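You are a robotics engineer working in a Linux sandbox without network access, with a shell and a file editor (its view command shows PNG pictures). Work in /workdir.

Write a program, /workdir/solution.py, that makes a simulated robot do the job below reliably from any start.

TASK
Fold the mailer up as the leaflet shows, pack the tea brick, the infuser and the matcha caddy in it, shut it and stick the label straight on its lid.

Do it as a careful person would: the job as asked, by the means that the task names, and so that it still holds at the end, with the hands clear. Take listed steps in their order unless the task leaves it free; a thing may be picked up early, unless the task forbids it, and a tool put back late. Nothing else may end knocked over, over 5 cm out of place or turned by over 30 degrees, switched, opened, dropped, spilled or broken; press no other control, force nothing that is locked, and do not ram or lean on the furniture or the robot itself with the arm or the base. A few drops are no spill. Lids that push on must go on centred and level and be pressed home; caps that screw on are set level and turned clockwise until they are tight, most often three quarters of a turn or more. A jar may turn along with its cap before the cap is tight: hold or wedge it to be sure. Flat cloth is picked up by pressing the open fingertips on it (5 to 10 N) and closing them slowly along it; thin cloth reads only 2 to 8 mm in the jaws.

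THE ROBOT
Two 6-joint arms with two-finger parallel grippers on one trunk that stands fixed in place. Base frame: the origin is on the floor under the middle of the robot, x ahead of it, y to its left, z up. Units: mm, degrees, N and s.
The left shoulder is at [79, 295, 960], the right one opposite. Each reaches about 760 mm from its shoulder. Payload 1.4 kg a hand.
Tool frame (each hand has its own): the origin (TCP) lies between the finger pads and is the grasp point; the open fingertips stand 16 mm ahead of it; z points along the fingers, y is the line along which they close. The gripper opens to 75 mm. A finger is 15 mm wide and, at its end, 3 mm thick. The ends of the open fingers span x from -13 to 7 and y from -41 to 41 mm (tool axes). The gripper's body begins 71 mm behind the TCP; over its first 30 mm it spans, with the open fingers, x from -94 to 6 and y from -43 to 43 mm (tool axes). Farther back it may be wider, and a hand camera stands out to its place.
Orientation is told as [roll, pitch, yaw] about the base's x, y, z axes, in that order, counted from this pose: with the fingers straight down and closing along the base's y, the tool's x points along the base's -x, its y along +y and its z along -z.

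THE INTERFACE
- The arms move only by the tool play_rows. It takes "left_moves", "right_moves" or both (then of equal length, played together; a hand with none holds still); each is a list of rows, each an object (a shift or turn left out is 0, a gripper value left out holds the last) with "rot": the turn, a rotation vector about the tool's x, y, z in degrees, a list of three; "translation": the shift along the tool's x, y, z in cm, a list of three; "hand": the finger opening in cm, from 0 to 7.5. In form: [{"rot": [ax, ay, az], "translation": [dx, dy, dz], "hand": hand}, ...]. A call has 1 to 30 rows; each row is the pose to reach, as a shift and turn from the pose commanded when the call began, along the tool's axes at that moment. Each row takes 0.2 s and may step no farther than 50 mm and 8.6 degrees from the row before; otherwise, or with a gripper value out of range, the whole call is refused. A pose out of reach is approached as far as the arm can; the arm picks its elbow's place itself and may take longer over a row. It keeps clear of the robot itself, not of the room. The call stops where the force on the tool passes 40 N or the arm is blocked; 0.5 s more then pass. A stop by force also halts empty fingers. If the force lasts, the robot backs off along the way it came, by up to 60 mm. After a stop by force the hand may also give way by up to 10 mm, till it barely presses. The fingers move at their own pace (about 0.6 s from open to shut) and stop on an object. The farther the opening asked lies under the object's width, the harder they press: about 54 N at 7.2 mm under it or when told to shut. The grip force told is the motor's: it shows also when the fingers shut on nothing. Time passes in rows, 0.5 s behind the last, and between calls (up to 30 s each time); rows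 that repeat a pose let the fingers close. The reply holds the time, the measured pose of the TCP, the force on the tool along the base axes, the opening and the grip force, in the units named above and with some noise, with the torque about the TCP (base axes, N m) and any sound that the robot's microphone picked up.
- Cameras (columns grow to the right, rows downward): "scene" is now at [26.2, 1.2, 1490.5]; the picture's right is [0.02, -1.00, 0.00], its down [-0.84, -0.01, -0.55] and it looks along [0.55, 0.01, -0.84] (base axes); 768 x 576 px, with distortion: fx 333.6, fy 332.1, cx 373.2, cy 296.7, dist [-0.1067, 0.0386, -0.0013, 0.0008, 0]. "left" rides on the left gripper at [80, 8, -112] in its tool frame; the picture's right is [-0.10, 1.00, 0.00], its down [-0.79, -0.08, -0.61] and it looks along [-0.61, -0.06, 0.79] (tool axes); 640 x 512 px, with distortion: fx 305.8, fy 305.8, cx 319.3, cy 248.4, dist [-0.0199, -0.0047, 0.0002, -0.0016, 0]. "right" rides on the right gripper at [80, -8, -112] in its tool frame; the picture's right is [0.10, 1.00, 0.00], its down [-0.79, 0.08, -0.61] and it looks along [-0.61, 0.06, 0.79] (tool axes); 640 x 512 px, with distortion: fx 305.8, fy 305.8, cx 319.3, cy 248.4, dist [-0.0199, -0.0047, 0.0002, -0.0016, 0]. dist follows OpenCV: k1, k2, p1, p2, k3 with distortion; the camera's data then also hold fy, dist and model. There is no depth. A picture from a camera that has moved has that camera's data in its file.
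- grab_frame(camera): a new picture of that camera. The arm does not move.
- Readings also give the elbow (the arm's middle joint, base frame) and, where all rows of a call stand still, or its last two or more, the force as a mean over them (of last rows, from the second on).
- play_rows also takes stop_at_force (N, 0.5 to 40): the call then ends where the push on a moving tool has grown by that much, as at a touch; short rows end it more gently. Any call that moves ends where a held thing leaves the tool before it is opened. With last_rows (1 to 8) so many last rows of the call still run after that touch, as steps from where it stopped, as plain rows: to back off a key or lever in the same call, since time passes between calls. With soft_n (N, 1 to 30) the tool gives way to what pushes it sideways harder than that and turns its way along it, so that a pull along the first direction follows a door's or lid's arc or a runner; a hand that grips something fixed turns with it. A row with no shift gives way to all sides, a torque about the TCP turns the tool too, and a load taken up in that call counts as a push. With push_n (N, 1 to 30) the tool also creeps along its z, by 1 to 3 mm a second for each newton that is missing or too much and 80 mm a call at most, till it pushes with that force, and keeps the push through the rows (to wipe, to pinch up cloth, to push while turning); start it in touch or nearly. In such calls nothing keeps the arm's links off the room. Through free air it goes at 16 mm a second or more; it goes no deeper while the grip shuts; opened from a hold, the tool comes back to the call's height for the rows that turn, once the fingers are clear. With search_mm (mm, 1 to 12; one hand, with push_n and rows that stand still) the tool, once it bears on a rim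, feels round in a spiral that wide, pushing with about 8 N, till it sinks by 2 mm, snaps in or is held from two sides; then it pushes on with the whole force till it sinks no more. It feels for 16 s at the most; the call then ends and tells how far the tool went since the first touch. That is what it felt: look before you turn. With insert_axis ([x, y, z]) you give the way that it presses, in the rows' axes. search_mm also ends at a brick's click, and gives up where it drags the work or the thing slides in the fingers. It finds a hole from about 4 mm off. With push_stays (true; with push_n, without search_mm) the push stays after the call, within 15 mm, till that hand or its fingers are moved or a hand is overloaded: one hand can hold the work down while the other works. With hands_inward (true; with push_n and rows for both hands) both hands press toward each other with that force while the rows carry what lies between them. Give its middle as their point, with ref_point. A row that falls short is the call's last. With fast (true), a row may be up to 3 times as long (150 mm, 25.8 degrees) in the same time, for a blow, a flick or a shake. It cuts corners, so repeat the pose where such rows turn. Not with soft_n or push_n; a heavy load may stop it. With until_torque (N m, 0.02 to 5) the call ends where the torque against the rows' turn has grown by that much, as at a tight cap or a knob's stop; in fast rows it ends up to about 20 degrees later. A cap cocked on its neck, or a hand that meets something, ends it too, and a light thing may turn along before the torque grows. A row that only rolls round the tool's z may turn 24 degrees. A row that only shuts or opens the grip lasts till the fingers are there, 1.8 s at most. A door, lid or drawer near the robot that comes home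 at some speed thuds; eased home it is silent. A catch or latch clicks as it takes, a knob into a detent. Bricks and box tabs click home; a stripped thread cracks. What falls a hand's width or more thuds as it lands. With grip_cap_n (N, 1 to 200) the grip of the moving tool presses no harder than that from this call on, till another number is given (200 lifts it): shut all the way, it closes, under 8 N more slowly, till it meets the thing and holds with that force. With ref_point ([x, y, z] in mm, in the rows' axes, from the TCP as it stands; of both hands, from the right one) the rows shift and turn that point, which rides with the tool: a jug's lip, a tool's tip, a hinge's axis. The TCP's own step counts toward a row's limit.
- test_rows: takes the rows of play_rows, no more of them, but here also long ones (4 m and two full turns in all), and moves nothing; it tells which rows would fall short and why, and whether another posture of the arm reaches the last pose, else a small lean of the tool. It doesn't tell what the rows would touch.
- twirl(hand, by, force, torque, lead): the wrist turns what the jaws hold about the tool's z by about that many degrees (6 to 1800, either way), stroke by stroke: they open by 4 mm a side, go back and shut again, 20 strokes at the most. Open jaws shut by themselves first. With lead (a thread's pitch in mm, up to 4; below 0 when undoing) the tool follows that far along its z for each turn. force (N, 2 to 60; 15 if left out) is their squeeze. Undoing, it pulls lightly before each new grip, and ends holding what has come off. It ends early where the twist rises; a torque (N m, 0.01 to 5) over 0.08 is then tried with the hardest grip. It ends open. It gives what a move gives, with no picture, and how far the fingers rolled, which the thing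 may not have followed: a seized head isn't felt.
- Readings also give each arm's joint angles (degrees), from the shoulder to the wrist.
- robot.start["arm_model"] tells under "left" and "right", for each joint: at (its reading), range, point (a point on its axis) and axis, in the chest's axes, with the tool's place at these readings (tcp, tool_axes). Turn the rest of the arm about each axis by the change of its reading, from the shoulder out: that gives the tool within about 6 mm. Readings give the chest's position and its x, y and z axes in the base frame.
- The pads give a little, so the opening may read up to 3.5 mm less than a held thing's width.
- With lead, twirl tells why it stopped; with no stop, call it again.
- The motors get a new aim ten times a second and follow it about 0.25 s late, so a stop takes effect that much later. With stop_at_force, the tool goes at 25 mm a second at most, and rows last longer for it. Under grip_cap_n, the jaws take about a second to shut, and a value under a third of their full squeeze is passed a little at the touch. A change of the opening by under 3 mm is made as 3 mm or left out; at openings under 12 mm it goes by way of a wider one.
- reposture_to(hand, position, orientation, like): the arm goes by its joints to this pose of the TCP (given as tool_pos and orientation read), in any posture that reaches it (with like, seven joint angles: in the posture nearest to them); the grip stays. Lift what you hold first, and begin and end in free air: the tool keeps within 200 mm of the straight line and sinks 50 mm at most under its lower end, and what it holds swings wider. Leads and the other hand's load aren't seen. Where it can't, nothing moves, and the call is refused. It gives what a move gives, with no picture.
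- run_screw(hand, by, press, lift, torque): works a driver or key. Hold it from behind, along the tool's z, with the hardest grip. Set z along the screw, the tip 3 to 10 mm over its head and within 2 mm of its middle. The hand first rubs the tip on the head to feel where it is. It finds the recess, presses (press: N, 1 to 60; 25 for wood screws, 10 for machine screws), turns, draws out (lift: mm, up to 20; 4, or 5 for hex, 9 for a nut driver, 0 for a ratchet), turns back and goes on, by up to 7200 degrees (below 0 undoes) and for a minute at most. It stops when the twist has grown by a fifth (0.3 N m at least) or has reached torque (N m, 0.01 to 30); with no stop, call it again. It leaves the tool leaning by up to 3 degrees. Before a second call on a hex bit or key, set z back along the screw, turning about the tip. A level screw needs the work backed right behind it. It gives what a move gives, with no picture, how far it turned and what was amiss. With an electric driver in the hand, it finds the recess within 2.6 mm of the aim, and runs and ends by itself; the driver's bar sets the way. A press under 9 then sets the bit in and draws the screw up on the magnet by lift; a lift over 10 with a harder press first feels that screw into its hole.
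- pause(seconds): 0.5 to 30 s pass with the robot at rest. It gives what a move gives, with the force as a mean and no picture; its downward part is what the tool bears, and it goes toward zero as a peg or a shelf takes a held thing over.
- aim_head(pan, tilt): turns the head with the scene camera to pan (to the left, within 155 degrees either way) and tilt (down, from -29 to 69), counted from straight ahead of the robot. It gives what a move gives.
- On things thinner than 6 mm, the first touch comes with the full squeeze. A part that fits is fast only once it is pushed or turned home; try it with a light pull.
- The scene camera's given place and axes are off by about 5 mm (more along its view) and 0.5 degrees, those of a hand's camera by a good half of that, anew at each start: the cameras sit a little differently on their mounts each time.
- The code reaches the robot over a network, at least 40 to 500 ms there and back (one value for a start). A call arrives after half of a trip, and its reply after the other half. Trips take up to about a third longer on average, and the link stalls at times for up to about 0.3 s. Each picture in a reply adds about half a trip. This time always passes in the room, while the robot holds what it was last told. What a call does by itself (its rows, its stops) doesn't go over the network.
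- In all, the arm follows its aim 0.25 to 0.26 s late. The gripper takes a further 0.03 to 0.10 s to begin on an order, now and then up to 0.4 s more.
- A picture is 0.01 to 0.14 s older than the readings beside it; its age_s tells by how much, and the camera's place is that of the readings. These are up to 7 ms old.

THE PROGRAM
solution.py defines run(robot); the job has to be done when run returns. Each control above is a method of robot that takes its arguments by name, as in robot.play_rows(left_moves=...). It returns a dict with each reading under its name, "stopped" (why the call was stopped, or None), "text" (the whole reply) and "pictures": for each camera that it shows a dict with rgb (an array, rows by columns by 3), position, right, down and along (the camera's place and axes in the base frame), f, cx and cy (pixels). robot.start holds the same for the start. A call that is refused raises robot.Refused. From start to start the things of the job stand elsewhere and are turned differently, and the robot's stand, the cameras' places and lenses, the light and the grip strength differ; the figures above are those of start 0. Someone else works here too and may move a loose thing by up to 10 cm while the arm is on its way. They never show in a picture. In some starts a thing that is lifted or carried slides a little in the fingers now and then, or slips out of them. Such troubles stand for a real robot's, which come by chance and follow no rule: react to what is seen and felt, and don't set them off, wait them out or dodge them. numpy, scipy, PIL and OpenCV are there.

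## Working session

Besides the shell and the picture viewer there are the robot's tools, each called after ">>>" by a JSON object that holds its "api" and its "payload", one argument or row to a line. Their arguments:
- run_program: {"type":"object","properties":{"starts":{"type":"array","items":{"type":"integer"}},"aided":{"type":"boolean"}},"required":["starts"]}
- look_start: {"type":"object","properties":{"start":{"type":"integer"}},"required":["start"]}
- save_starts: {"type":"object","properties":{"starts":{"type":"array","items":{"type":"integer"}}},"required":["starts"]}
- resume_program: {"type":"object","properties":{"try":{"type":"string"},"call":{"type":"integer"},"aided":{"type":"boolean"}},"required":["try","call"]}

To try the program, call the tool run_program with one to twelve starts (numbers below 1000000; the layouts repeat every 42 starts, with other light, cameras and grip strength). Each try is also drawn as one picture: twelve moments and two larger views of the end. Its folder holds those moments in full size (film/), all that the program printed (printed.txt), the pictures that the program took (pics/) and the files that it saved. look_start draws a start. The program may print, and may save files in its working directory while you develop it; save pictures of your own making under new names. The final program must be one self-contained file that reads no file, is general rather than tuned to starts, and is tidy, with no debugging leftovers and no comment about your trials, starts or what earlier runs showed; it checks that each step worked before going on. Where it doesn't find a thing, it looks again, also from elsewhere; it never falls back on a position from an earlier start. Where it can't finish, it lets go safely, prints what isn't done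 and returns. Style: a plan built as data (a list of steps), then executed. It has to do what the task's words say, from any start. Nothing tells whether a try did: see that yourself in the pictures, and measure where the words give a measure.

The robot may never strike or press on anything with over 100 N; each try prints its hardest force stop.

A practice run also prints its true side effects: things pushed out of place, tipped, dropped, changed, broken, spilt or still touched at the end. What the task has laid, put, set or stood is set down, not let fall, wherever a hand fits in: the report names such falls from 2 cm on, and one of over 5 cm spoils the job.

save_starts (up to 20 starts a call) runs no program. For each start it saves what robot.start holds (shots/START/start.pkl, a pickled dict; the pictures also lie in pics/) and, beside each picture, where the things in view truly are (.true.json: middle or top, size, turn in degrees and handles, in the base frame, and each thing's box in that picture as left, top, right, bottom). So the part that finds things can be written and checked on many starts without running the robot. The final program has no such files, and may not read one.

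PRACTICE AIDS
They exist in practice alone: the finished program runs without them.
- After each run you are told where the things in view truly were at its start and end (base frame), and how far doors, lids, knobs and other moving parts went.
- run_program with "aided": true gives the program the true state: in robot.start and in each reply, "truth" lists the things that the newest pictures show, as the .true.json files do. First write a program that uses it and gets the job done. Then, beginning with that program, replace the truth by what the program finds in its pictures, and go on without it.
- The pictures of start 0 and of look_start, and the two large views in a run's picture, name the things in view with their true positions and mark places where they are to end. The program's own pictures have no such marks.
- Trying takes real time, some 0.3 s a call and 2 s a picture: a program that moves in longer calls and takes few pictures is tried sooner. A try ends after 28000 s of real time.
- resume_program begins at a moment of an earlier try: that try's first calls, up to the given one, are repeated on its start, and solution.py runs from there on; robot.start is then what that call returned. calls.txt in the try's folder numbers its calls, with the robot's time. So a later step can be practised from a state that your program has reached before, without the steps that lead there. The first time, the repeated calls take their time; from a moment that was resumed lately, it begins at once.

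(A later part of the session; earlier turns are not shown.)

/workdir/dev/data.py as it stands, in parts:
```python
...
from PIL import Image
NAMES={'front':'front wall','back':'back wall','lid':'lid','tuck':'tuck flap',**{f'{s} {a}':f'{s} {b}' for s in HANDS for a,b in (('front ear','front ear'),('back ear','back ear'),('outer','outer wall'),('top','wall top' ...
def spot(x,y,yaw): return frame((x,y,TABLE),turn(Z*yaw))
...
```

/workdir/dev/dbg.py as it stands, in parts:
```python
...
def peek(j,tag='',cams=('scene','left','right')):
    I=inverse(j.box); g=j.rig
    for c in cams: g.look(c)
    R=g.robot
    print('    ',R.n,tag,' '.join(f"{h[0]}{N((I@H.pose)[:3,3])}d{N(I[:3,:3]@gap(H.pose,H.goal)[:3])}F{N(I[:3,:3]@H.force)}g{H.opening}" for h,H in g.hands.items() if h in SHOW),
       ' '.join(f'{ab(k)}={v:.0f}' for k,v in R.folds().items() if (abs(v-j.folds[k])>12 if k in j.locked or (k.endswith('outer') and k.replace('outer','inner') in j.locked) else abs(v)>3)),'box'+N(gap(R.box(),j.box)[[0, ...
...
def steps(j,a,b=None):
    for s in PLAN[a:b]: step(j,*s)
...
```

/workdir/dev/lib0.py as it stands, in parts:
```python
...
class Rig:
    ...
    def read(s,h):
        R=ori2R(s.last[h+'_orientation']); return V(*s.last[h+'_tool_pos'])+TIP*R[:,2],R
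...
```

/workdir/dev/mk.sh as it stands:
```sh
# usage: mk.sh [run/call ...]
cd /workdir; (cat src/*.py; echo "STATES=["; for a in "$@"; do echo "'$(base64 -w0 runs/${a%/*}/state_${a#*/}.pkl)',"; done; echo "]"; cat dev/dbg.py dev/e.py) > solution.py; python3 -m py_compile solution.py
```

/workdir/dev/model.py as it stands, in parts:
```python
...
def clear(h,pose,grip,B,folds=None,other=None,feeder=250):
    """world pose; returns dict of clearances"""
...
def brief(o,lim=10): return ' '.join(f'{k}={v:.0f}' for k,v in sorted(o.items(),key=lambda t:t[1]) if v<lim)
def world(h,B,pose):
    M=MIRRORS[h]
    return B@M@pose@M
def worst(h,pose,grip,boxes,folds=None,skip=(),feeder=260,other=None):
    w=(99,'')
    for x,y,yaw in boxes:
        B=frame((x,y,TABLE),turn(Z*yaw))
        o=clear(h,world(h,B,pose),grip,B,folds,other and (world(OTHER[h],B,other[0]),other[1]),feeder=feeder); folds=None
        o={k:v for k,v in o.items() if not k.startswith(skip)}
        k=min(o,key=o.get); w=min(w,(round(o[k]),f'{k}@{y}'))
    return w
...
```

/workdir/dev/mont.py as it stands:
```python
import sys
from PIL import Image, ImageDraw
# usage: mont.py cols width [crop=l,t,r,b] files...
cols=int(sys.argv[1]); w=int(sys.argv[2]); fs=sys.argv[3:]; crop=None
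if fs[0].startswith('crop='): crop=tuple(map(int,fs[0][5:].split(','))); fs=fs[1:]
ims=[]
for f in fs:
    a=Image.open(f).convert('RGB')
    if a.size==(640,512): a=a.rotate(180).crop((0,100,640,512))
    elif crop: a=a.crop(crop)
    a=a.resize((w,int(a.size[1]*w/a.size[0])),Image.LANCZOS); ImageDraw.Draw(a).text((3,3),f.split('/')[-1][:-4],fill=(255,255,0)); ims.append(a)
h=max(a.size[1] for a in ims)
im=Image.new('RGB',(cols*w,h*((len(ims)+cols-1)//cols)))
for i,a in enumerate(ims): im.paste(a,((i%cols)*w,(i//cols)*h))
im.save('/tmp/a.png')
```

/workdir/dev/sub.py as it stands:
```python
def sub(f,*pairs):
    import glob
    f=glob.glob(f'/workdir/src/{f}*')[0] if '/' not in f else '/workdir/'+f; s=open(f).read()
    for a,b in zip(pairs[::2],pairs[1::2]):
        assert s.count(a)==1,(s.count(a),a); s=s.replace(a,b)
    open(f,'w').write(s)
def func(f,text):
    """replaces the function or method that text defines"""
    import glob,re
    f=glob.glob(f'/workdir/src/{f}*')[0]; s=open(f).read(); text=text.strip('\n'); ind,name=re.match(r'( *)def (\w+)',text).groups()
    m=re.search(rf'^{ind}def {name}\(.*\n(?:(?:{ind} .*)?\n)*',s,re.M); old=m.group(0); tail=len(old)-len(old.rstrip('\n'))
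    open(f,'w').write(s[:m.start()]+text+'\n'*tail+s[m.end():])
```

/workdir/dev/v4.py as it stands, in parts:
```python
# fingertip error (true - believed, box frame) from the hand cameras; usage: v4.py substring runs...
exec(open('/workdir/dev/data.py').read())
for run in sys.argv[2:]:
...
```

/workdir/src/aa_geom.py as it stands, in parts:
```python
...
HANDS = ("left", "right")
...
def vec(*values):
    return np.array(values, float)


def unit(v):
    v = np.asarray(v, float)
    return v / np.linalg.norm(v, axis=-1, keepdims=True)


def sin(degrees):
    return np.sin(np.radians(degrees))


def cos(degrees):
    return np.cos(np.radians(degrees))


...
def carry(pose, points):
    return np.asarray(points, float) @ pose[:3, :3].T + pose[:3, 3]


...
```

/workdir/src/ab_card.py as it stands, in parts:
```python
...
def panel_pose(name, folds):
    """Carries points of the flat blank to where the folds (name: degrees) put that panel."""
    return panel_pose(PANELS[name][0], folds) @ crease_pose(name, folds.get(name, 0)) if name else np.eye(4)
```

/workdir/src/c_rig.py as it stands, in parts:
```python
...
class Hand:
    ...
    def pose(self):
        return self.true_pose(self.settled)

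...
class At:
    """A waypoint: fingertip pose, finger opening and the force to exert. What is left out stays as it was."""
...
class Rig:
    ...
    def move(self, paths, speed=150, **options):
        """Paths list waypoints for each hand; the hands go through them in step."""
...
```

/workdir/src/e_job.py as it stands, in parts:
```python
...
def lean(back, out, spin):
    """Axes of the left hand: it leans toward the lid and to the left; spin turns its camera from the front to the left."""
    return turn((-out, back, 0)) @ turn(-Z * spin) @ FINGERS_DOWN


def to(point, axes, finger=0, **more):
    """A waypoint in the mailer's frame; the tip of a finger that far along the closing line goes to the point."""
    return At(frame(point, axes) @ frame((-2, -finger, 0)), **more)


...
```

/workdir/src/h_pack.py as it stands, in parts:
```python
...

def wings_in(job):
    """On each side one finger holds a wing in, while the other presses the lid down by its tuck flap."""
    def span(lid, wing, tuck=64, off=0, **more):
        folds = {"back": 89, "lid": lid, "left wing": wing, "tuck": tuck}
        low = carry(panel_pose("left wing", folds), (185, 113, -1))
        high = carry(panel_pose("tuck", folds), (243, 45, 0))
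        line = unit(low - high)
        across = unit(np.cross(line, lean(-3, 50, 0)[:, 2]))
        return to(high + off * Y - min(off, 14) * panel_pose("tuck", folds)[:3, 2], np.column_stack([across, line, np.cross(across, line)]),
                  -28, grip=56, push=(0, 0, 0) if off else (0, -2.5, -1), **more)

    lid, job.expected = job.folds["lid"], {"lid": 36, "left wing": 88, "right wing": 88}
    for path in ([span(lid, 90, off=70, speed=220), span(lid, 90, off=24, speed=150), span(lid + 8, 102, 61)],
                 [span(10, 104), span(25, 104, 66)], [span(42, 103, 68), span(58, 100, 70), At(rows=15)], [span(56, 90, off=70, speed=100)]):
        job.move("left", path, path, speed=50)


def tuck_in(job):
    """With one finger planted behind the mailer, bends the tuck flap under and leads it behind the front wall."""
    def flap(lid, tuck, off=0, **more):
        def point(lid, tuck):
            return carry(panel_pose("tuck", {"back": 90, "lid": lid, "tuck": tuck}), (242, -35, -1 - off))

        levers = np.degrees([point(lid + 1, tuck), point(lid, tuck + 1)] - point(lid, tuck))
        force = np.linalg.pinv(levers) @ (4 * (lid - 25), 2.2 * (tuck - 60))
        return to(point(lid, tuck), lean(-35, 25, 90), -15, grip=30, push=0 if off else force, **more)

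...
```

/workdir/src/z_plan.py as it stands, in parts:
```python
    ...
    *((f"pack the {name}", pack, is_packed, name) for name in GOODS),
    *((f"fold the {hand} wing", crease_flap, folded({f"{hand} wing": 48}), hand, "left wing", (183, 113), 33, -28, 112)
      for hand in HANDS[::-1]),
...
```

View /tmp/a.png

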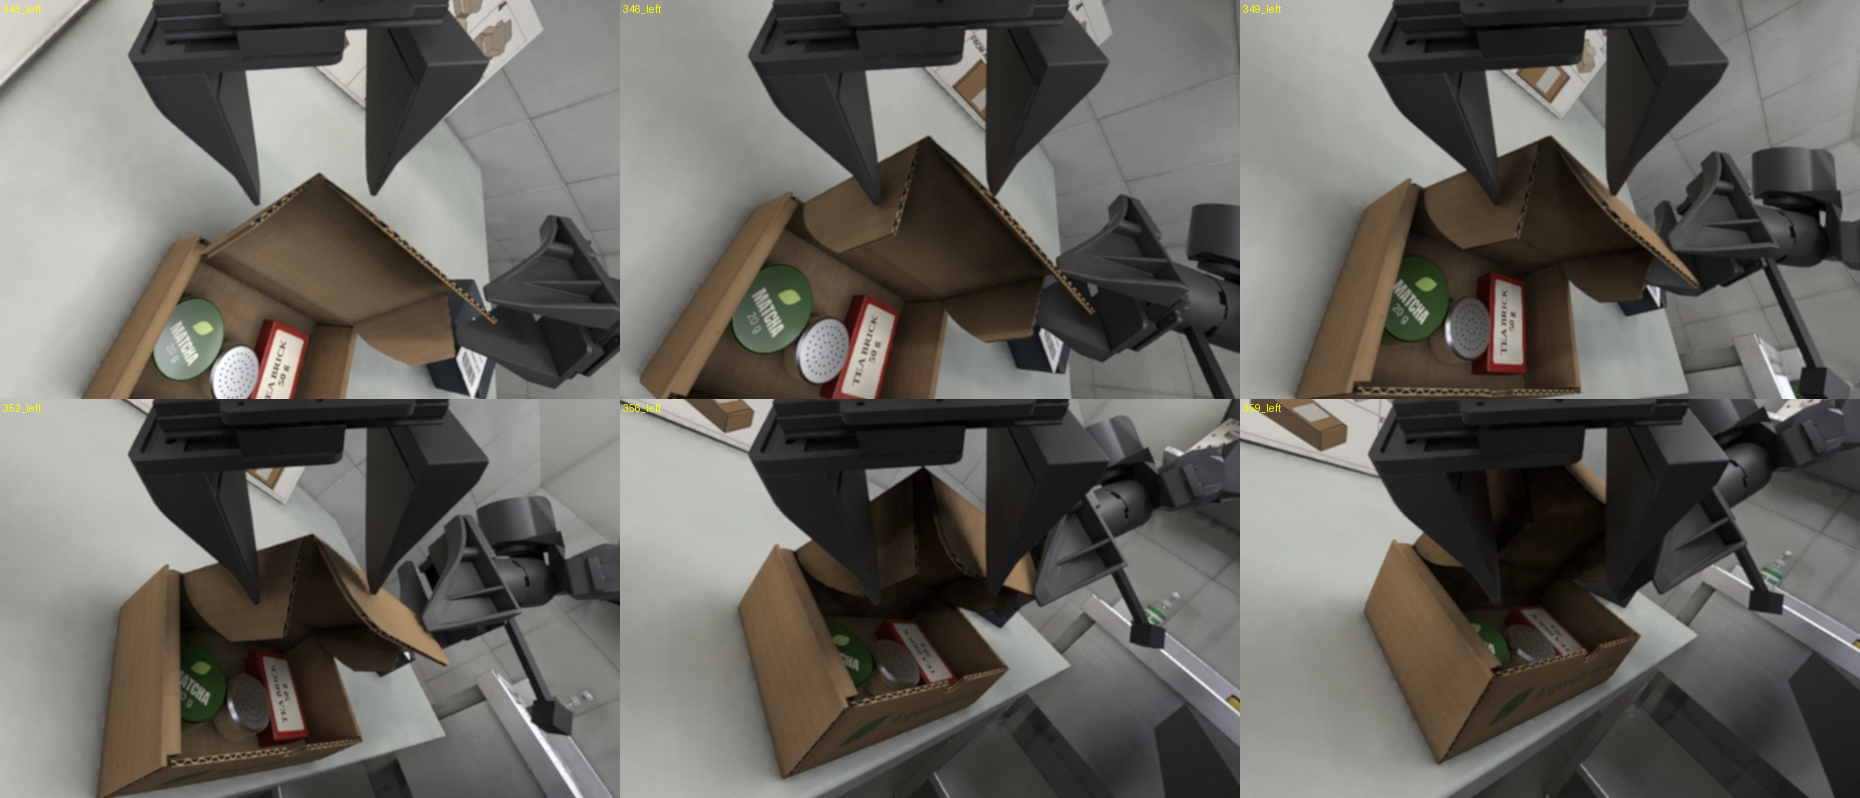

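```bash
cd /workdir && cat dev/all.py; grep -h "sight" runs/089_start{14,3,5}/log.txt | tail -0; for s in 14 3 5; do grep -B1 "wings_in" runs/089_start$s/log.txt | head -1 | cut -c1-100; done; cat > dev/t27.py <<'E'
exec(open('/workdir/dev/data.py').read())
def span(lid, wing, off=0, back=0, fw=3, **more):
    folds = {"back": 89, "lid": lid, "left wing": wing}
    low = carry(panel_pose("left wing", folds), (172, 110, -1))
    high = carry(panel_pose("lid", folds), (204, 45, -1))
    line = unit(low - high)
    along = unit(np.cross(line, (cos(fw),0,sin(fw))))
    return to(high + off * Y, np.column_stack([np.cross(line,along), line, along]), -26, grip=52, **more), np.linalg.norm(low-high)
boxes=[(395,25,0),(395,-30,0),(395,90,0),(430,25,0),(380,25,5),(380,25,-5)]
for lid,wing,off,real in ((-32,90,60,(-18,61)),(-30,90,22,(-18,61)),(-18,100,0,0),(-5,100,0,0),(10,100,0,0),(25,100,0,0),(42,100,0,0),(55,98,0,0),(65,90,0,0)):
    a,d=span(lid,wing,off); r=real or (lid,wing)
    f={'back':89,'front':89,'lid':r[0],'tuck':58,**{f'{s} {k}':v for s in HANDS for k,v in (('wing',r[1]),('outer',90),('top',90),('inner',90),('front ear',90),('back ear',90))}}
    print(lid,round(d),a.pose[:3,3].round(),a.pose[:3,2].round(2),[worst(h,a.pose,52,boxes,None,other=(a.pose,52),feeder=200) for h in HANDS])
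    B=spot(395,25,0); print('     ',brief(clear('left',world('left',B,a.pose),52,B,f),8))
E
python3 dev/t27.py
```

```text
import glob,pickle,sys,json
for f in sorted(glob.glob('/workdir/src/*.py'))+['/workdir/dev/model.py']: exec(compile(open(f).read(),f,'exec'))
np.set_printoptions(precision=1,suppress=True,linewidth=170)
  270 sight (49,80,84) (395,27,0) d(5,8,0) l=-18 t=1? lw=63/60 rw=64/61 lo=89 ro=90 !lt=80 !li=99 !r
  292 sight (46,83,80) (395,26,0) d(4,2,1) l=-18 t=-1? lw=63/61 rw=64/61 lo=89 ro=89 !lt=80 !li=99 !
  272 sight (38,81,82) (393,27,0) d(0,2,0) l=-18 t=-1? lw=63/60 rw=64/61 lo=89 ro=90 !lt=81 !li=98 !
-32 59 [ 92. 124. 129.] [ 0.1 -0.2 -1. ] [(17, 'J4@25'), (15, 'J4@25')]
      
-30 59 [ 90.  86. 130.] [ 0.1 -0.2 -1. ] [(18, 'J4@25'), (14, 'J4@25')]
      left wing/fa=6 lid/fb=7 tuck/fb=7
-18 56 [ 73.  63. 134.] [ 0.1 -0.5 -0.9] [(30, 'J4@25'), (31, 'J4@25')]
      tuck/fb=-5 lid/fb=-3 left wing/fa=-1
-5 56 [ 55.  62. 135.] [ 0.  -0.6 -0.8] [(38, 'J4@90'), (42, 'J4@25')]
      lid/fb=-3 tuck/fb=-3 left wing/fa=-0
10 56 [ 35.  62. 132.] [ 0.  -0.7 -0.7] [(42, 'J4@90'), (44, 'J5@-30')]
      lid/fb=-1 tuck/fb=-1 left wing/fa=-1
25 56 [ 16.  62. 123.] [ 0.  -0.8 -0.7] [(39, 'J5@90'), (40, 'J5@-30')]
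      left wing/fa=-1 lid/fb=-0 tuck/fb=1
42 56 [ -2.  61. 108.] [ 0.  -0.8 -0.6] [(37, 'J5@90'), (38, 'J5@-30')]
      left wing/fa=-2 lid/fb=1 tuck/fb=4
55 57 [-12.  61.  94.] [ 0.  -0.8 -0.6] [(38, 'J5@90'), (40, 'J5@-30')]
      left wing/fa=-2 lid/fb=1 tuck/fb=6
65 59 [-18.  62.  82.] [ 0.  -0.7 -0.7] [(42, 'J5@90'), (44, 'J5@-30')]
      left wing/fa=-2 lid/fb=1 left top/fa=5 left inner/fa=5 tuck/fb=7
```

```bash
cd /workdir && python3 - <<'E'
exec(open('/workdir/dev/sub.py').read())
func('h_pack','''
def wings_in(job):
    """On each side one finger holds a wing in, while the other brings the lid down."""
    def top(lid):
        return carry(panel_pose("lid", {"back": 89, "lid": lid}), (204, 45, -1))

    def span(lid, off=0, **more):
        line = unit(carry(panel_pose("left wing", {"back": 89, "lid": lid, "left wing": 100}), (172, 110, -1)) - top(lid))
        along = unit(np.cross(line, X))
        push = vec(-cos(lid), -2.5, -sin(lid))
        return to(top(lid) + off * Y, np.column_stack([np.cross(line, along), line, along]), -26, grip=52, push=0 if off else push, **more)

    lid, job.expected = job.folds["lid"], {"lid": 42, "left wing": 86, "right wing": 86}
    press = [to(top(angle), lean(0, 30, 0), -37.5, grip=75, push=-Z) for angle in (62, 72)]
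    for path in ([span(lid - 12, 70, speed=220), span(lid - 10, 24, speed=150), span(lid + 3)],
                 [span(angle) for angle in np.linspace(lid, 58, 5)[1:]], press + [At(rows=15)],
                 [to(top(45), lean(0, 30, 0), -37.5, push=0, speed=100), to(top(25) + 70 * Y, lean(0, 30, 0), -37.5, speed=150)]):
        job.move("left", path, path, speed=50)
''')
E
cat > dev/e.py <<'E'
RETRY=False
SPLIT={'wings_in':8,'tuck_in':5,'cams':('left','right')}
def go(j):
    steps(j,18,20)
E
sh dev/mk.sh 089_start0/286 089_start9/287 089_start14/270 089_start3/292 089_start5/272
```

```text
(no output)
```

>>> {"api": "resume_program", "payload": {
  "try": "089_start0",
  "call": 286,
  "aided": true
}}

```text
start 0: the program ran to its end; ended at 697 s after 37 calls; force stops 0; side effects: none; picture: runs/091_start0/film.png
truly, at the start (base frame, mm): mailer middle [475.0, 54.0, 741.0], turned -97.0 degrees; tea brick middle [488.0, 349.0, 755.0], turned -79.0 degrees; mailer inside top [479.0, 53.0, 743.0], turned -97.0 degrees; infuser middle [569.0, 364.0, 757.0], turned -83.0 degrees; matcha caddy middle [407.0, 348.0, 757.0], turned -83.0 degrees; label middle [472.0, -301.0, 815.0], turned -129.0 degrees; mailer right front ear middle [380.0, -50.0, 741.0], turned to -0.0 degrees (shut 90.0, open 0.0); mailer front wall middle [393.0, 63.0, 741.0], turned to 0.0 degrees (shut 90.0, open 0.0); mailer left front ear middle [407.0, 177.0, 741.0], turned to -0.0 degrees (shut 90.0, open 0.0); mailer right outer wall middle [460.0, -67.0, 741.0], turned to -0.0 degrees (shut 90.0, open 0.0); mailer right wall top middle [457.0, -97.0, 741.0], turned to 0.0 degrees (shut 90.0, open 0.0); mailer right inner wall middle [453.0, -127.0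, 741.0], turned to 0.0 degrees (shut 90.0, open 0.0); mailer left wall top middle [493.0, 204.0, 741.0], turned to 0.0 degrees (shut 90.0, open 0.0); mailer left inner wall middle [496.0, 234.0, 741.0], turned to 0.0 degrees (shut 90.0, open 0.0); mailer left outer wall middle [489.0, 174.0, 741.0], turned to -0.0 degrees (shut 90.0, open 0.0); order tray middle [492.0, 354.0, 744.0], turned -83.0 degrees
truly, at the end (base frame, mm): matcha caddy middle [341.0, 39.0, 25.0], turned -103.0 degrees; label middle [472.0, -301.0, 815.0], turned -129.0 degrees; label feeder middle [503.0, -326.0, 777.0], turned -129.0 degrees; order tray middle [492.0, 354.0, 744.0], turned -83.0 degrees
truly, parts that move: mailer right front ear turns from 90 (shut) to 0 (open) degrees: -0 at the start, -0 to -0 on the way, -0 at the end; mailer front wall turns from 90 (shut) to 0 (open) degrees: 0 at the start, 0 to 0 on the way, 0 at the end; mailer left front ear turns from 90 (shut) to 0 (open) degrees: -0 at the start, -0 to 89.5 on the way, 89.5 at the end; mailer right outer wall turns from 90 (shut) to 0 (open) degrees: -0 at the start, -0 to 89.5 on the way, 89.5 at the end; mailer right wall top turns from 90 (shut) to 0 (open) degrees: 0 at the start, 0 to 81 on the way, 81 at the end; mailer right inner wall turns from 90 (shut) to 0 (open) degrees: 0 at the start, 0 to 98.2 on the way, 98.2 at the end; mailer left wall top turns from 90 (shut) to 0 (open) degrees: 0 at the start, 0 to 80.9 on the way, 80.9 at the end; mailer left inner wall turns from 90 (shut) to 0 (open) degrees: 0 at the start, 0 to 98.3 on the way, 98.3 at the end
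```

```bash
cd /workdir; dev/l
```

```text
== runs/091_start0
[286] t=650 wings_in
     289  l(40,168,126)d(-1,0,-2)F(-1,0,0)g51.9 r(45,-171,125)d(0,-1,-2)F(-3,0,0)g51.7 l=-18 lw=61 rw=61 box(-11,-8,0)
     292  l(78,141,128)d(-1,1,-1)F(-7,1,-2)g51.9 r(78,-142,127)d(-1,-2,-2)F(-5,-1,0)g51.7 l=-18 t=58 lw=61 rw=61 box(-11,-8,0)
     295  l(63,55,138)d(-5,-7,3)F(9,-2,-1)g51.9 r(62,-57,136)d(-7,6,2)F(5,0,1)g51.7 l=-12 t=58 lw=63 rw=63 box(-48,-10,0)
     298  l(3,56,118)d(-5,-5,2)F(4,0,-1)g51.9 r(3,-57,118)d(-5,4,2)F(5,0,-4)g51.7 l=-13 t=57 lw=63 rw=63 box(-66,-9,1)
     301  l(-19,57,91)d(-5,-5,1)F(5,0,-1)g51.9 r(-19,-58,90)d(-5,3,0)F(4,0,-1)g51.7 t=46 box(-194,-38,-1)
     304  l(-32,80,67)d(-2,2,-3)F(0,0,1)g74.8 r(-32,-82,65)d(-2,-4,-5)F(1,0,2)g74.5  box(-194,-37,-1)
     307  l(-32,79,67)d(-3,2,-3)F(0,2,2)g74.8 r(-32,-82,65)d(-3,-4,-5)F(1,-1,2)g74.5  box(-194,-37,-1)
     310  l(-32,79,67)d(-3,2,-3)F(-1,1,2)g74.8 r(-32,-82,65)d(-3,-4,-5)F(0,-1,2)g74.5  box(-194,-37,-1)
     313  l(22,147,123)d(-1,0,-1)F(-8,0,0)g74.8 r(22,-148,123)d(-1,0,-1)F(-6,0,0)g74.5  box(-194,-37,-1)
  317 sight (0,0,0) (394,29,-1)  l=42? t=56? lw=86? rw=86? lo=88? ro=90? 
  323 sight (3,0,0) (149,-51,68)  l=-14? t=56? lw=64? rw=63? lo=88? ro=90? 
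STOP 323 the mailer does not look as it should
```

```bash
cd /workdir && cat > dev/e.py <<'E'
RETRY=False
def go(job):
    def span(lid, wing, tuck=64, off=0, a=232, **more):
        folds = {"back": 89, "lid": lid, "left wing": wing, "tuck": tuck}
        low = carry(panel_pose("left wing", folds), (180, 111, -1))
        high = carry(panel_pose("tuck", folds), (a, 45, 0))
        line = unit(low - high)
        across = unit(np.cross(line, lean(-3, 50, 0)[:, 2]))
        return to(high + off * Y - min(off, 14) * panel_pose("tuck", folds)[:3, 2], np.column_stack([across, line, np.cross(across, line)]),
                  -28, grip=56, push=(0, 0, 0) if off else (0, -2, -1), **more)
    lid=job.folds['lid']
    for path in ([span(lid, 90, off=70, speed=220), span(lid, 90, off=24, speed=150), span(lid + 8, 98, 61)],
                 [span(10, 98)],[span(22, 98)],[span(28, 98)],[span(34, 98)],[span(42, 98)],[span(50, 98)], [span(58, 96)]):
        job.move("left", path, path, speed=50); peek(job,'',('left','right'))
E
sh dev/mk.sh 089_start0/286 089_start9/287 089_start14/270 089_start3/292 089_start5/272
```

```text
(no output)
```

>>> {"api": "resume_program", "payload": {
  "try": "089_start0",
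  "call": 286,
  "aided": true
}}

```text
start 0: the program ran to its end; ended at 674 s after 24 calls; force stops 0; side effects: to box flap is still touched; to box right dust is still touched; to box left dust is still touched; picture: runs/092_start0/film.png
truly, at the start (base frame, mm): mailer middle [475.0, 54.0, 741.0], turned -97.0 degrees; tea brick middle [488.0, 349.0, 755.0], turned -79.0 degrees; mailer inside top [479.0, 53.0, 743.0], turned -97.0 degrees; infuser middle [569.0, 364.0, 757.0], turned -83.0 degrees; matcha caddy middle [407.0, 348.0, 757.0], turned -83.0 degrees; label middle [472.0, -301.0, 815.0], turned -129.0 degrees; mailer right front ear middle [380.0, -50.0, 741.0], turned to -0.0 degrees (shut 90.0, open 0.0); mailer front wall middle [393.0, 63.0, 741.0], turned to 0.0 degrees (shut 90.0, open 0.0); mailer left front ear middle [407.0, 177.0, 741.0], turned to -0.0 degrees (shut 90.0, open 0.0); mailer right outer wall middle [460.0, -67.0, 741.0], turned to -0.0 degrees (shut 90.0, open 0.0); mailer right wall top middle [457.0, -97.0, 741.0], turned to 0.0 degrees (shut 90.0, open 0.0); mailer right inner wall middle [453.0, -127.0, 741.0], turned to 0.0 degrees (shut 90.0, open 0.0); mailer left wall top middle [493.0, 204.0, 741.0], turned to 0.0 degrees (shut 90.0, open 0.0); mailer left inner wall middle [496.0, 234.0, 741.0], turned to 0.0 degrees (shut 90.0, open 0.0); mailer left outer wall middle [489.0, 174.0, 741.0], turned to -0.0 degrees (shut 90.0, open 0.0); order tray middle [492.0, 354.0, 744.0], turned -83.0 degrees
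truly, at the end (base frame, mm): mailer middle [377.0, 21.0, 741.0], turned -91.0 degrees; tea brick middle [373.0, -23.0, 752.0], turned 0.0 degrees; infuser middle [363.0, 23.0, 754.0], turned 175.0 degrees; matcha caddy middle [377.0, 72.0, 754.0], turned -124.0 degrees; label middle [472.0, -301.0, 815.0], turned -129.0 degrees; mailer right lid wing middle [371.0, -60.0, 805.0], turned to 93.3 degrees (shut 90.0, open 0.0); mailer left lid wing middle [375.0, 99.0, 805.0], turned to 100.9 degrees (shut 90.0, open 0.0); mailer right wall top middle [375.0, -69.0, 797.0], turned to 81.0 degrees (shut 90.0, open 0.0); mailer left wall top middle [379.0, 111.0, 797.0], turned to 80.9 degrees (shut 90.0, open 0.0); mailer left front ear middle [347.0, 112.0, 768.0], turned to 89.5 degrees (shut 90.0, open 0.0); mailer right front ear middle [343.0, -69.0, 768.0], turned to 89.5 degrees (shut 90.0, open 0.0); mailer right inner wall middle [375.0, -66.0, 771.0], turned to 98.2 degrees (shut 90.0, open 0.0); mailer left inner wall middle [379.0, 107.0, 771.0], turned to 98.2 degrees (shut 90.0, open 0.0); mailer right outer wall middle [375.0, -73.0, 769.0], turned to 89.6 degrees (shut 90.0, open 0.0); mailer left outer wall middle [379.0, 114.0, 769.0], turned to 89.6 degrees (shut 90.0, open 0.0); mailer tuck flap middle [315.0, 22.0, 836.0], turned to 57.6 degrees (shut 90.0, open 0.0)
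truly, parts that move: mailer right front ear turns from 90 (shut) to 0 (open) degrees: -0 at the start, -0 to 89.5 on the way, 89.5 at the end; mailer front wall turns from 90 (shut) to 0 (open) degrees: 0 at the start, 0 to 0 on the way, 0 at the end; mailer left front ear turns from 90 (shut) to 0 (open) degrees: -0 at the start, -0 to 89.5 on the way, 89.5 at the end; mailer right outer wall turns from 90 (shut) to 0 (open) degrees: -0 at the start, -0 to 89.6 on the way, 89.6 at the end; mailer right wall top turns from 90 (shut) to 0 (open) degrees: 0 at the start, 0 to 81 on the way, 81 at the end; mailer right inner wall turns from 90 (shut) to 0 (open) degrees: 0 at the start, 0 to 98.2 on the way, 98.2 at the end; mailer left wall top turns from 90 (shut) to 0 (open) degrees: 0 at the start, 0 to 80.9 on the way, 80.9 at the end; mailer left inner wall turns from 90 (shut) to 0 (open) degrees: 0 at the start, 0 to 98.3 on the way, 98.2 at the end
```

```bash
cd /workdir; dev/l;  python3 dev/mont.py 3 620 $(ls runs/092_start0/pics/*left.png | tail -6)
```

```text
== runs/092_start0
     289  l(60,64,151)d(3,2,-1)F(3,1,0)g55.9 r(59,-66,150)d(2,-3,-2)F(6,-1,0)g55.6 l=-11 t=58 lw=97 rw=94 box(-18,-8,0)
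     292  l(26,63,147)d(2,1,1)F(2,2,0)g55.9 r(26,-64,145)d(2,-2,0)F(2,-1,2)g55.6 l=7 t=58 lw=98 rw=97 box(-18,-8,0)
     295  l(9,64,140)d(2,2,3)F(4,2,2)g55.9 r(8,-65,139)d(2,-3,2)F(4,-3,2)g55.6 l=18 t=58 lw=95 rw=93 box(-18,-8,0)
     298  l(0,64,135)d(2,2,4)F(4,3,2)g55.9 r(0,-65,134)d(2,-3,3)F(6,-3,1)g55.9 l=24 t=58 lw=95 rw=92 box(-18,-8,0)
     301  l(-8,64,128)d(1,3,3)F(6,5,2)g55.9 r(-9,-65,128)d(0,-4,3)F(4,-4,4)g55.6 l=31 t=58 lw=98 rw=92 box(-18,-8,0)
     304  l(-19,64,117)d(-1,3,2)F(4,4,1)g56.1 r(-19,-66,116)d(-1,-4,2)F(5,-2,0)g55.6 l=41 t=58 lw=100 rw=93 box(-18,-8,0)
     307  l(-29,64,102)d(-4,3,-2)F(4,4,2)g56.1 r(-28,-66,103)d(-2,-5,-1)F(3,-3,0)g55.6 l=52 t=58 lw=101 rw=93 box(-18,-8,0)
     310  l(-34,64,90)d(-3,3,-2)F(2,3,0)g56.1 r(-34,-66,91)d(-2,-4,-1)F(5,-2,1)g55.9 l=60 lw=101 rw=93 box(-17,-8,0)
[310] t=672 END
```

View /tmp/a.png

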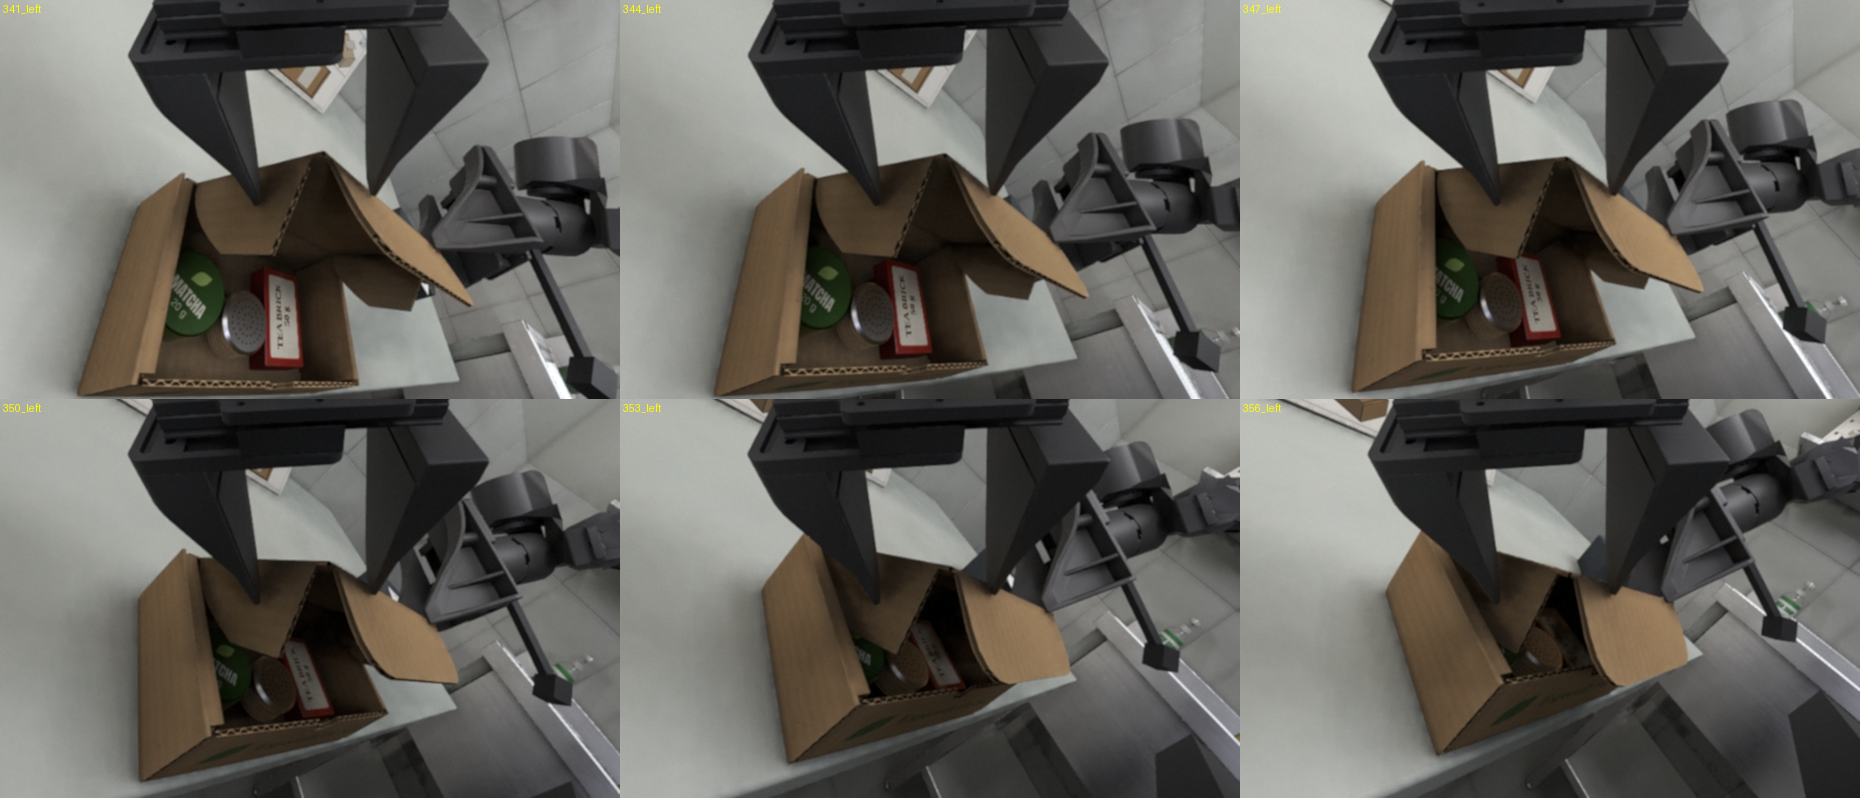

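```bash
cd /workdir && python3 - <<'E'
exec(open('/workdir/dev/sub.py').read())
func('h_pack','''
def wings_in(job):
    """On each side one finger holds a wing in, while the other presses the lid down by its tuck flap."""
    def top(lid, up=0):
        return carry(panel_pose("tuck", {"back": 89, "lid": lid, "tuck": 62}), (234, 45, -up))

    def span(lid, wing=108, off=0, **more):
        line = unit(carry(panel_pose("left wing", {"back": 89, "lid": lid, "left wing": wing}), (180, 111, -1)) - top(lid))
        across = unit(np.cross(line, lean(-3, 50, 0)[:, 2]))
        return to(top(lid, min(off, 14)) + off * Y, np.column_stack([across, line, np.cross(across, line)]), -28,
                  grip=56, push=0 if off else (0, -2.5, -1), **more)

    lid, job.expected = job.folds["lid"], {"lid": 42, "left wing": 84, "right wing": 84}
    for path in ([span(lid, 90, 70, speed=220), span(lid, 90, 24, speed=150), span(lid + 4)],
                 [span(angle) for angle in np.linspace(lid, 56, 5)[1:]],
                 [to(top(angle), lean(0, 30, 0), -37.5, grip=75, push=-Z) for angle in (60, 72)] + [At(rows=20)],
                 [to(top(45), lean(0, 30, 0), -37.5, push=0, speed=100), to(top(30) + 70 * Y, lean(0, 30, 0), -37.5, speed=150)]):
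        job.move("left", path, path, speed=50)
''')
E
cat > dev/e.py <<'E'
RETRY=False
SPLIT={'wings_in':10,'tuck_in':6,'cams':('left','right')}
def go(j):
    steps(j,18,20)
E
sh dev/mk.sh 089_start0/286 089_start9/287 089_start14/270 089_start3/292 089_start5/272
```

```text
(no output)
```

>>> {"api": "resume_program", "payload": {
  "try": "089_start0",
  "call": 286,
  "aided": true
}}

```text
start 0: the program ran to its end; ended at 698 s after 37 calls; force stops 0; side effects: to box flap is still touched; picture: runs/093_start0/film.png
truly, at the start (base frame, mm): mailer middle [475.0, 54.0, 741.0], turned -97.0 degrees; tea brick middle [488.0, 349.0, 755.0], turned -79.0 degrees; mailer inside top [479.0, 53.0, 743.0], turned -97.0 degrees; infuser middle [569.0, 364.0, 757.0], turned -83.0 degrees; matcha caddy middle [407.0, 348.0, 757.0], turned -83.0 degrees; label middle [472.0, -301.0, 815.0], turned -129.0 degrees; mailer right front ear middle [380.0, -50.0, 741.0], turned to -0.0 degrees (shut 90.0, open 0.0); mailer front wall middle [393.0, 63.0, 741.0], turned to 0.0 degrees (shut 90.0, open 0.0); mailer left front ear middle [407.0, 177.0, 741.0], turned to -0.0 degrees (shut 90.0, open 0.0); mailer right outer wall middle [460.0, -67.0, 741.0], turned to -0.0 degrees (shut 90.0, open 0.0); mailer right wall top middle [457.0, -97.0, 741.0], turned to 0.0 degrees (shut 90.0, open 0.0); mailer right inner wall middle [453.0, -127.0, 741.0], turned to 0.0 degrees (shut 90.0, open 0.0); mailer left wall top middle [493.0, 204.0, 741.0], turned to 0.0 degrees (shut 90.0, open 0.0); mailer left inner wall middle [496.0, 234.0, 741.0], turned to 0.0 degrees (shut 90.0, open 0.0); mailer left outer wall middle [489.0, 174.0, 741.0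], turned to -0.0 degrees (shut 90.0, open 0.0); order tray middle [492.0, 354.0, 744.0], turned -83.0 degrees
truly, at the end (base frame, mm): mailer middle [287.0, 21.0, 712.0], turned -90.0 degrees; label middle [472.0, -301.0, 815.0], turned -129.0 degrees; mailer left back ear middle [290.0, 111.0, 753.0], turned to 89.5 degrees (shut 90.0, open 0.0); mailer left lid wing middle [232.0, 113.0, 811.0], turned to 59.8 degrees (shut 90.0, open 0.0); label feeder middle [503.0, -326.0, 777.0], turned -129.0 degrees; mailer left outer wall middle [267.0, 114.0, 731.0], turned to 89.5 degrees (shut 90.0, open 0.0); mailer left wall top middle [247.0, 111.0, 750.0], turned to 94.0 degrees (shut 90.0, open 0.0); mailer right lid wing middle [232.0, -71.0, 811.0], turned to 59.7 degrees (shut 90.0, open 0.0); mailer left inner wall middle [267.0, 107.0, 731.0], turned to 85.3 degrees (shut 90.0, open 0.0); order tray middle [492.0, 354.0, 744.0], turned -83.0 degrees; mailer right outer wall middle [267.0, -73.0, 731.0], turned to 89.5 degrees (shut 90.0, open 0.0); mailer right wall top middle [248.0, -69.0, 750.0], turned to 93.9 degrees (shut 90.0, open 0.0); mailer back wall middle [306.0, 21.0, 771.0], turned to 89.8 degrees (shut 90.0, open 0.0); mailer lid middle [244.0, 21.0, 824.0], turned to 5.7 degrees (shut 90.0, open 0.0); mailer tuck flap middle [182.0, 21.0, 845.0], turned to 70.7 degrees (shut 90.0, open 0.0); mailer front wall middle [229.0, 21.0, 691.0], turned to 89.5 degrees (shut 90.0, open 0.0)
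truly, parts that move: mailer right front ear turns from 90 (shut) to 0 (open) degrees: -0 at the start, -0 to -0 on the way, -0 at the end; mailer front wall turns from 90 (shut) to 0 (open) degrees: 0 at the start, 0 to 89.5 on the way, 89.5 at the end; mailer left front ear turns from 90 (shut) to 0 (open) degrees: -0 at the start, -0 to 89.5 on the way, 89.5 at the end; mailer right outer wall turns from 90 (shut) to 0 (open) degrees: -0 at the start, -0 to 89.5 on the way, 89.5 at the end; mailer right wall top turns from 90 (shut) to 0 (open) degrees: 0 at the start, 0 to 95.4 on the way, 93.9 at the end; mailer right inner wall turns from 90 (shut) to 0 (open) degrees: 0 at the start, 0 to 98.2 on the way, 85.3 at the end; mailer left wall top turns from 90 (shut) to 0 (open) degrees: 0 at the start, 0 to 95.4 on the way, 94 at the end; mailer left inner wall turns from 90 (shut) to 0 (open) degrees: 0 at the start, 0 to 98.3 on the way, 85.3 at the end
```

```bash
cd /workdir; dev/l
```

```text
== runs/093_start0
[286] t=650 wings_in
     289  l(53,154,149)d(-1,-1,-1)F(-8,-2,-1)g55.9 r(55,-156,148)d(-2,0,-2)F(-7,1,-1)g55.6 l=-18 lw=61 rw=61 box(-11,-8,0)
     292  l(68,68,152)d(1,1,-2)F(5,1,0)g55.9 r(67,-69,150)d(0,-2,-4)F(4,-1,0)g55.6 l=-12 t=58 lw=65 rw=63 box(-34,-9,0)
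     295  l(65,66,149)d(2,5,-3)F(5,3,0)g56.1 r(62,-67,145)d(0,-6,-6)F(7,-5,0)g55.9 l=-12 t=58 lw=63 rw=63 box(-37,-8,0)
     298  l(-2,64,140)d(6,4,16)F(2,7,6)g55.9 r(-2,-65,139)d(6,-6,15)F(3,-8,5)g55.6 l=12 t=58 lw=63 rw=63 box(-54,-9,1)
     301  l(-24,42,130)d(6,-18,36)F(1,1,10)g56.3 r(-24,-43,130)d(6,17,35)F(0,0,10)g56.1 l=29 t=58 lw=61 rw=61 box(-54,-9,0)
     304  l(-59,81,59)d(-3,4,-4)F(2,0,1)g75.0 r(-57,-82,58)d(-1,-5,-5)F(1,-1,1)g75.0 l=51 lw=60 rw=60 box(-107,-8,1)
     307  l(-59,81,59)d(-3,4,-4)F(0,0,2)g75.0 r(-58,-82,57)d(-2,-5,-5)F(1,-1,2)g75.0 b=139 lw=60 rw=60 box(-107,-8,1)
     310  l(-60,81,59)d(-4,4,-4)F(1,1,1)g75.0 r(-58,-82,57)d(-2,-5,-6)F(0,-1,2)g75.0 b=139 lw=60 rw=60 box(-107,-8,1)
     313  l(-11,148,131)d(-2,0,-2)F(-1,0,0)g75.0 r(-11,-148,131)d(-1,0,-2)F(-2,1,-2)g75.0 b=139 lw=60 rw=60 box(-107,-8,1)
  317 sight (15,0,0) (394,28,-1) d(107,7,-1) l=42/6 t=56/71 lw=84/60 rw=84/60 lo=88 ro=90 
  323 sight (90,10,1) (205,16,0) d(-82,-5,0) l=-4/6 t=56/71 lw=73/60 rw=74/60 lo=88/90 ro=90 
STOP 323 the mailer does not look as it should
```

```bash
cd /workdir && python3 dev/mont.py 3 620 $(ls runs/093_start0/pics/*left.png | head -3) $(ls runs/093_start0/pics/*right.png | head -3)
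```

```text
(no output)
```

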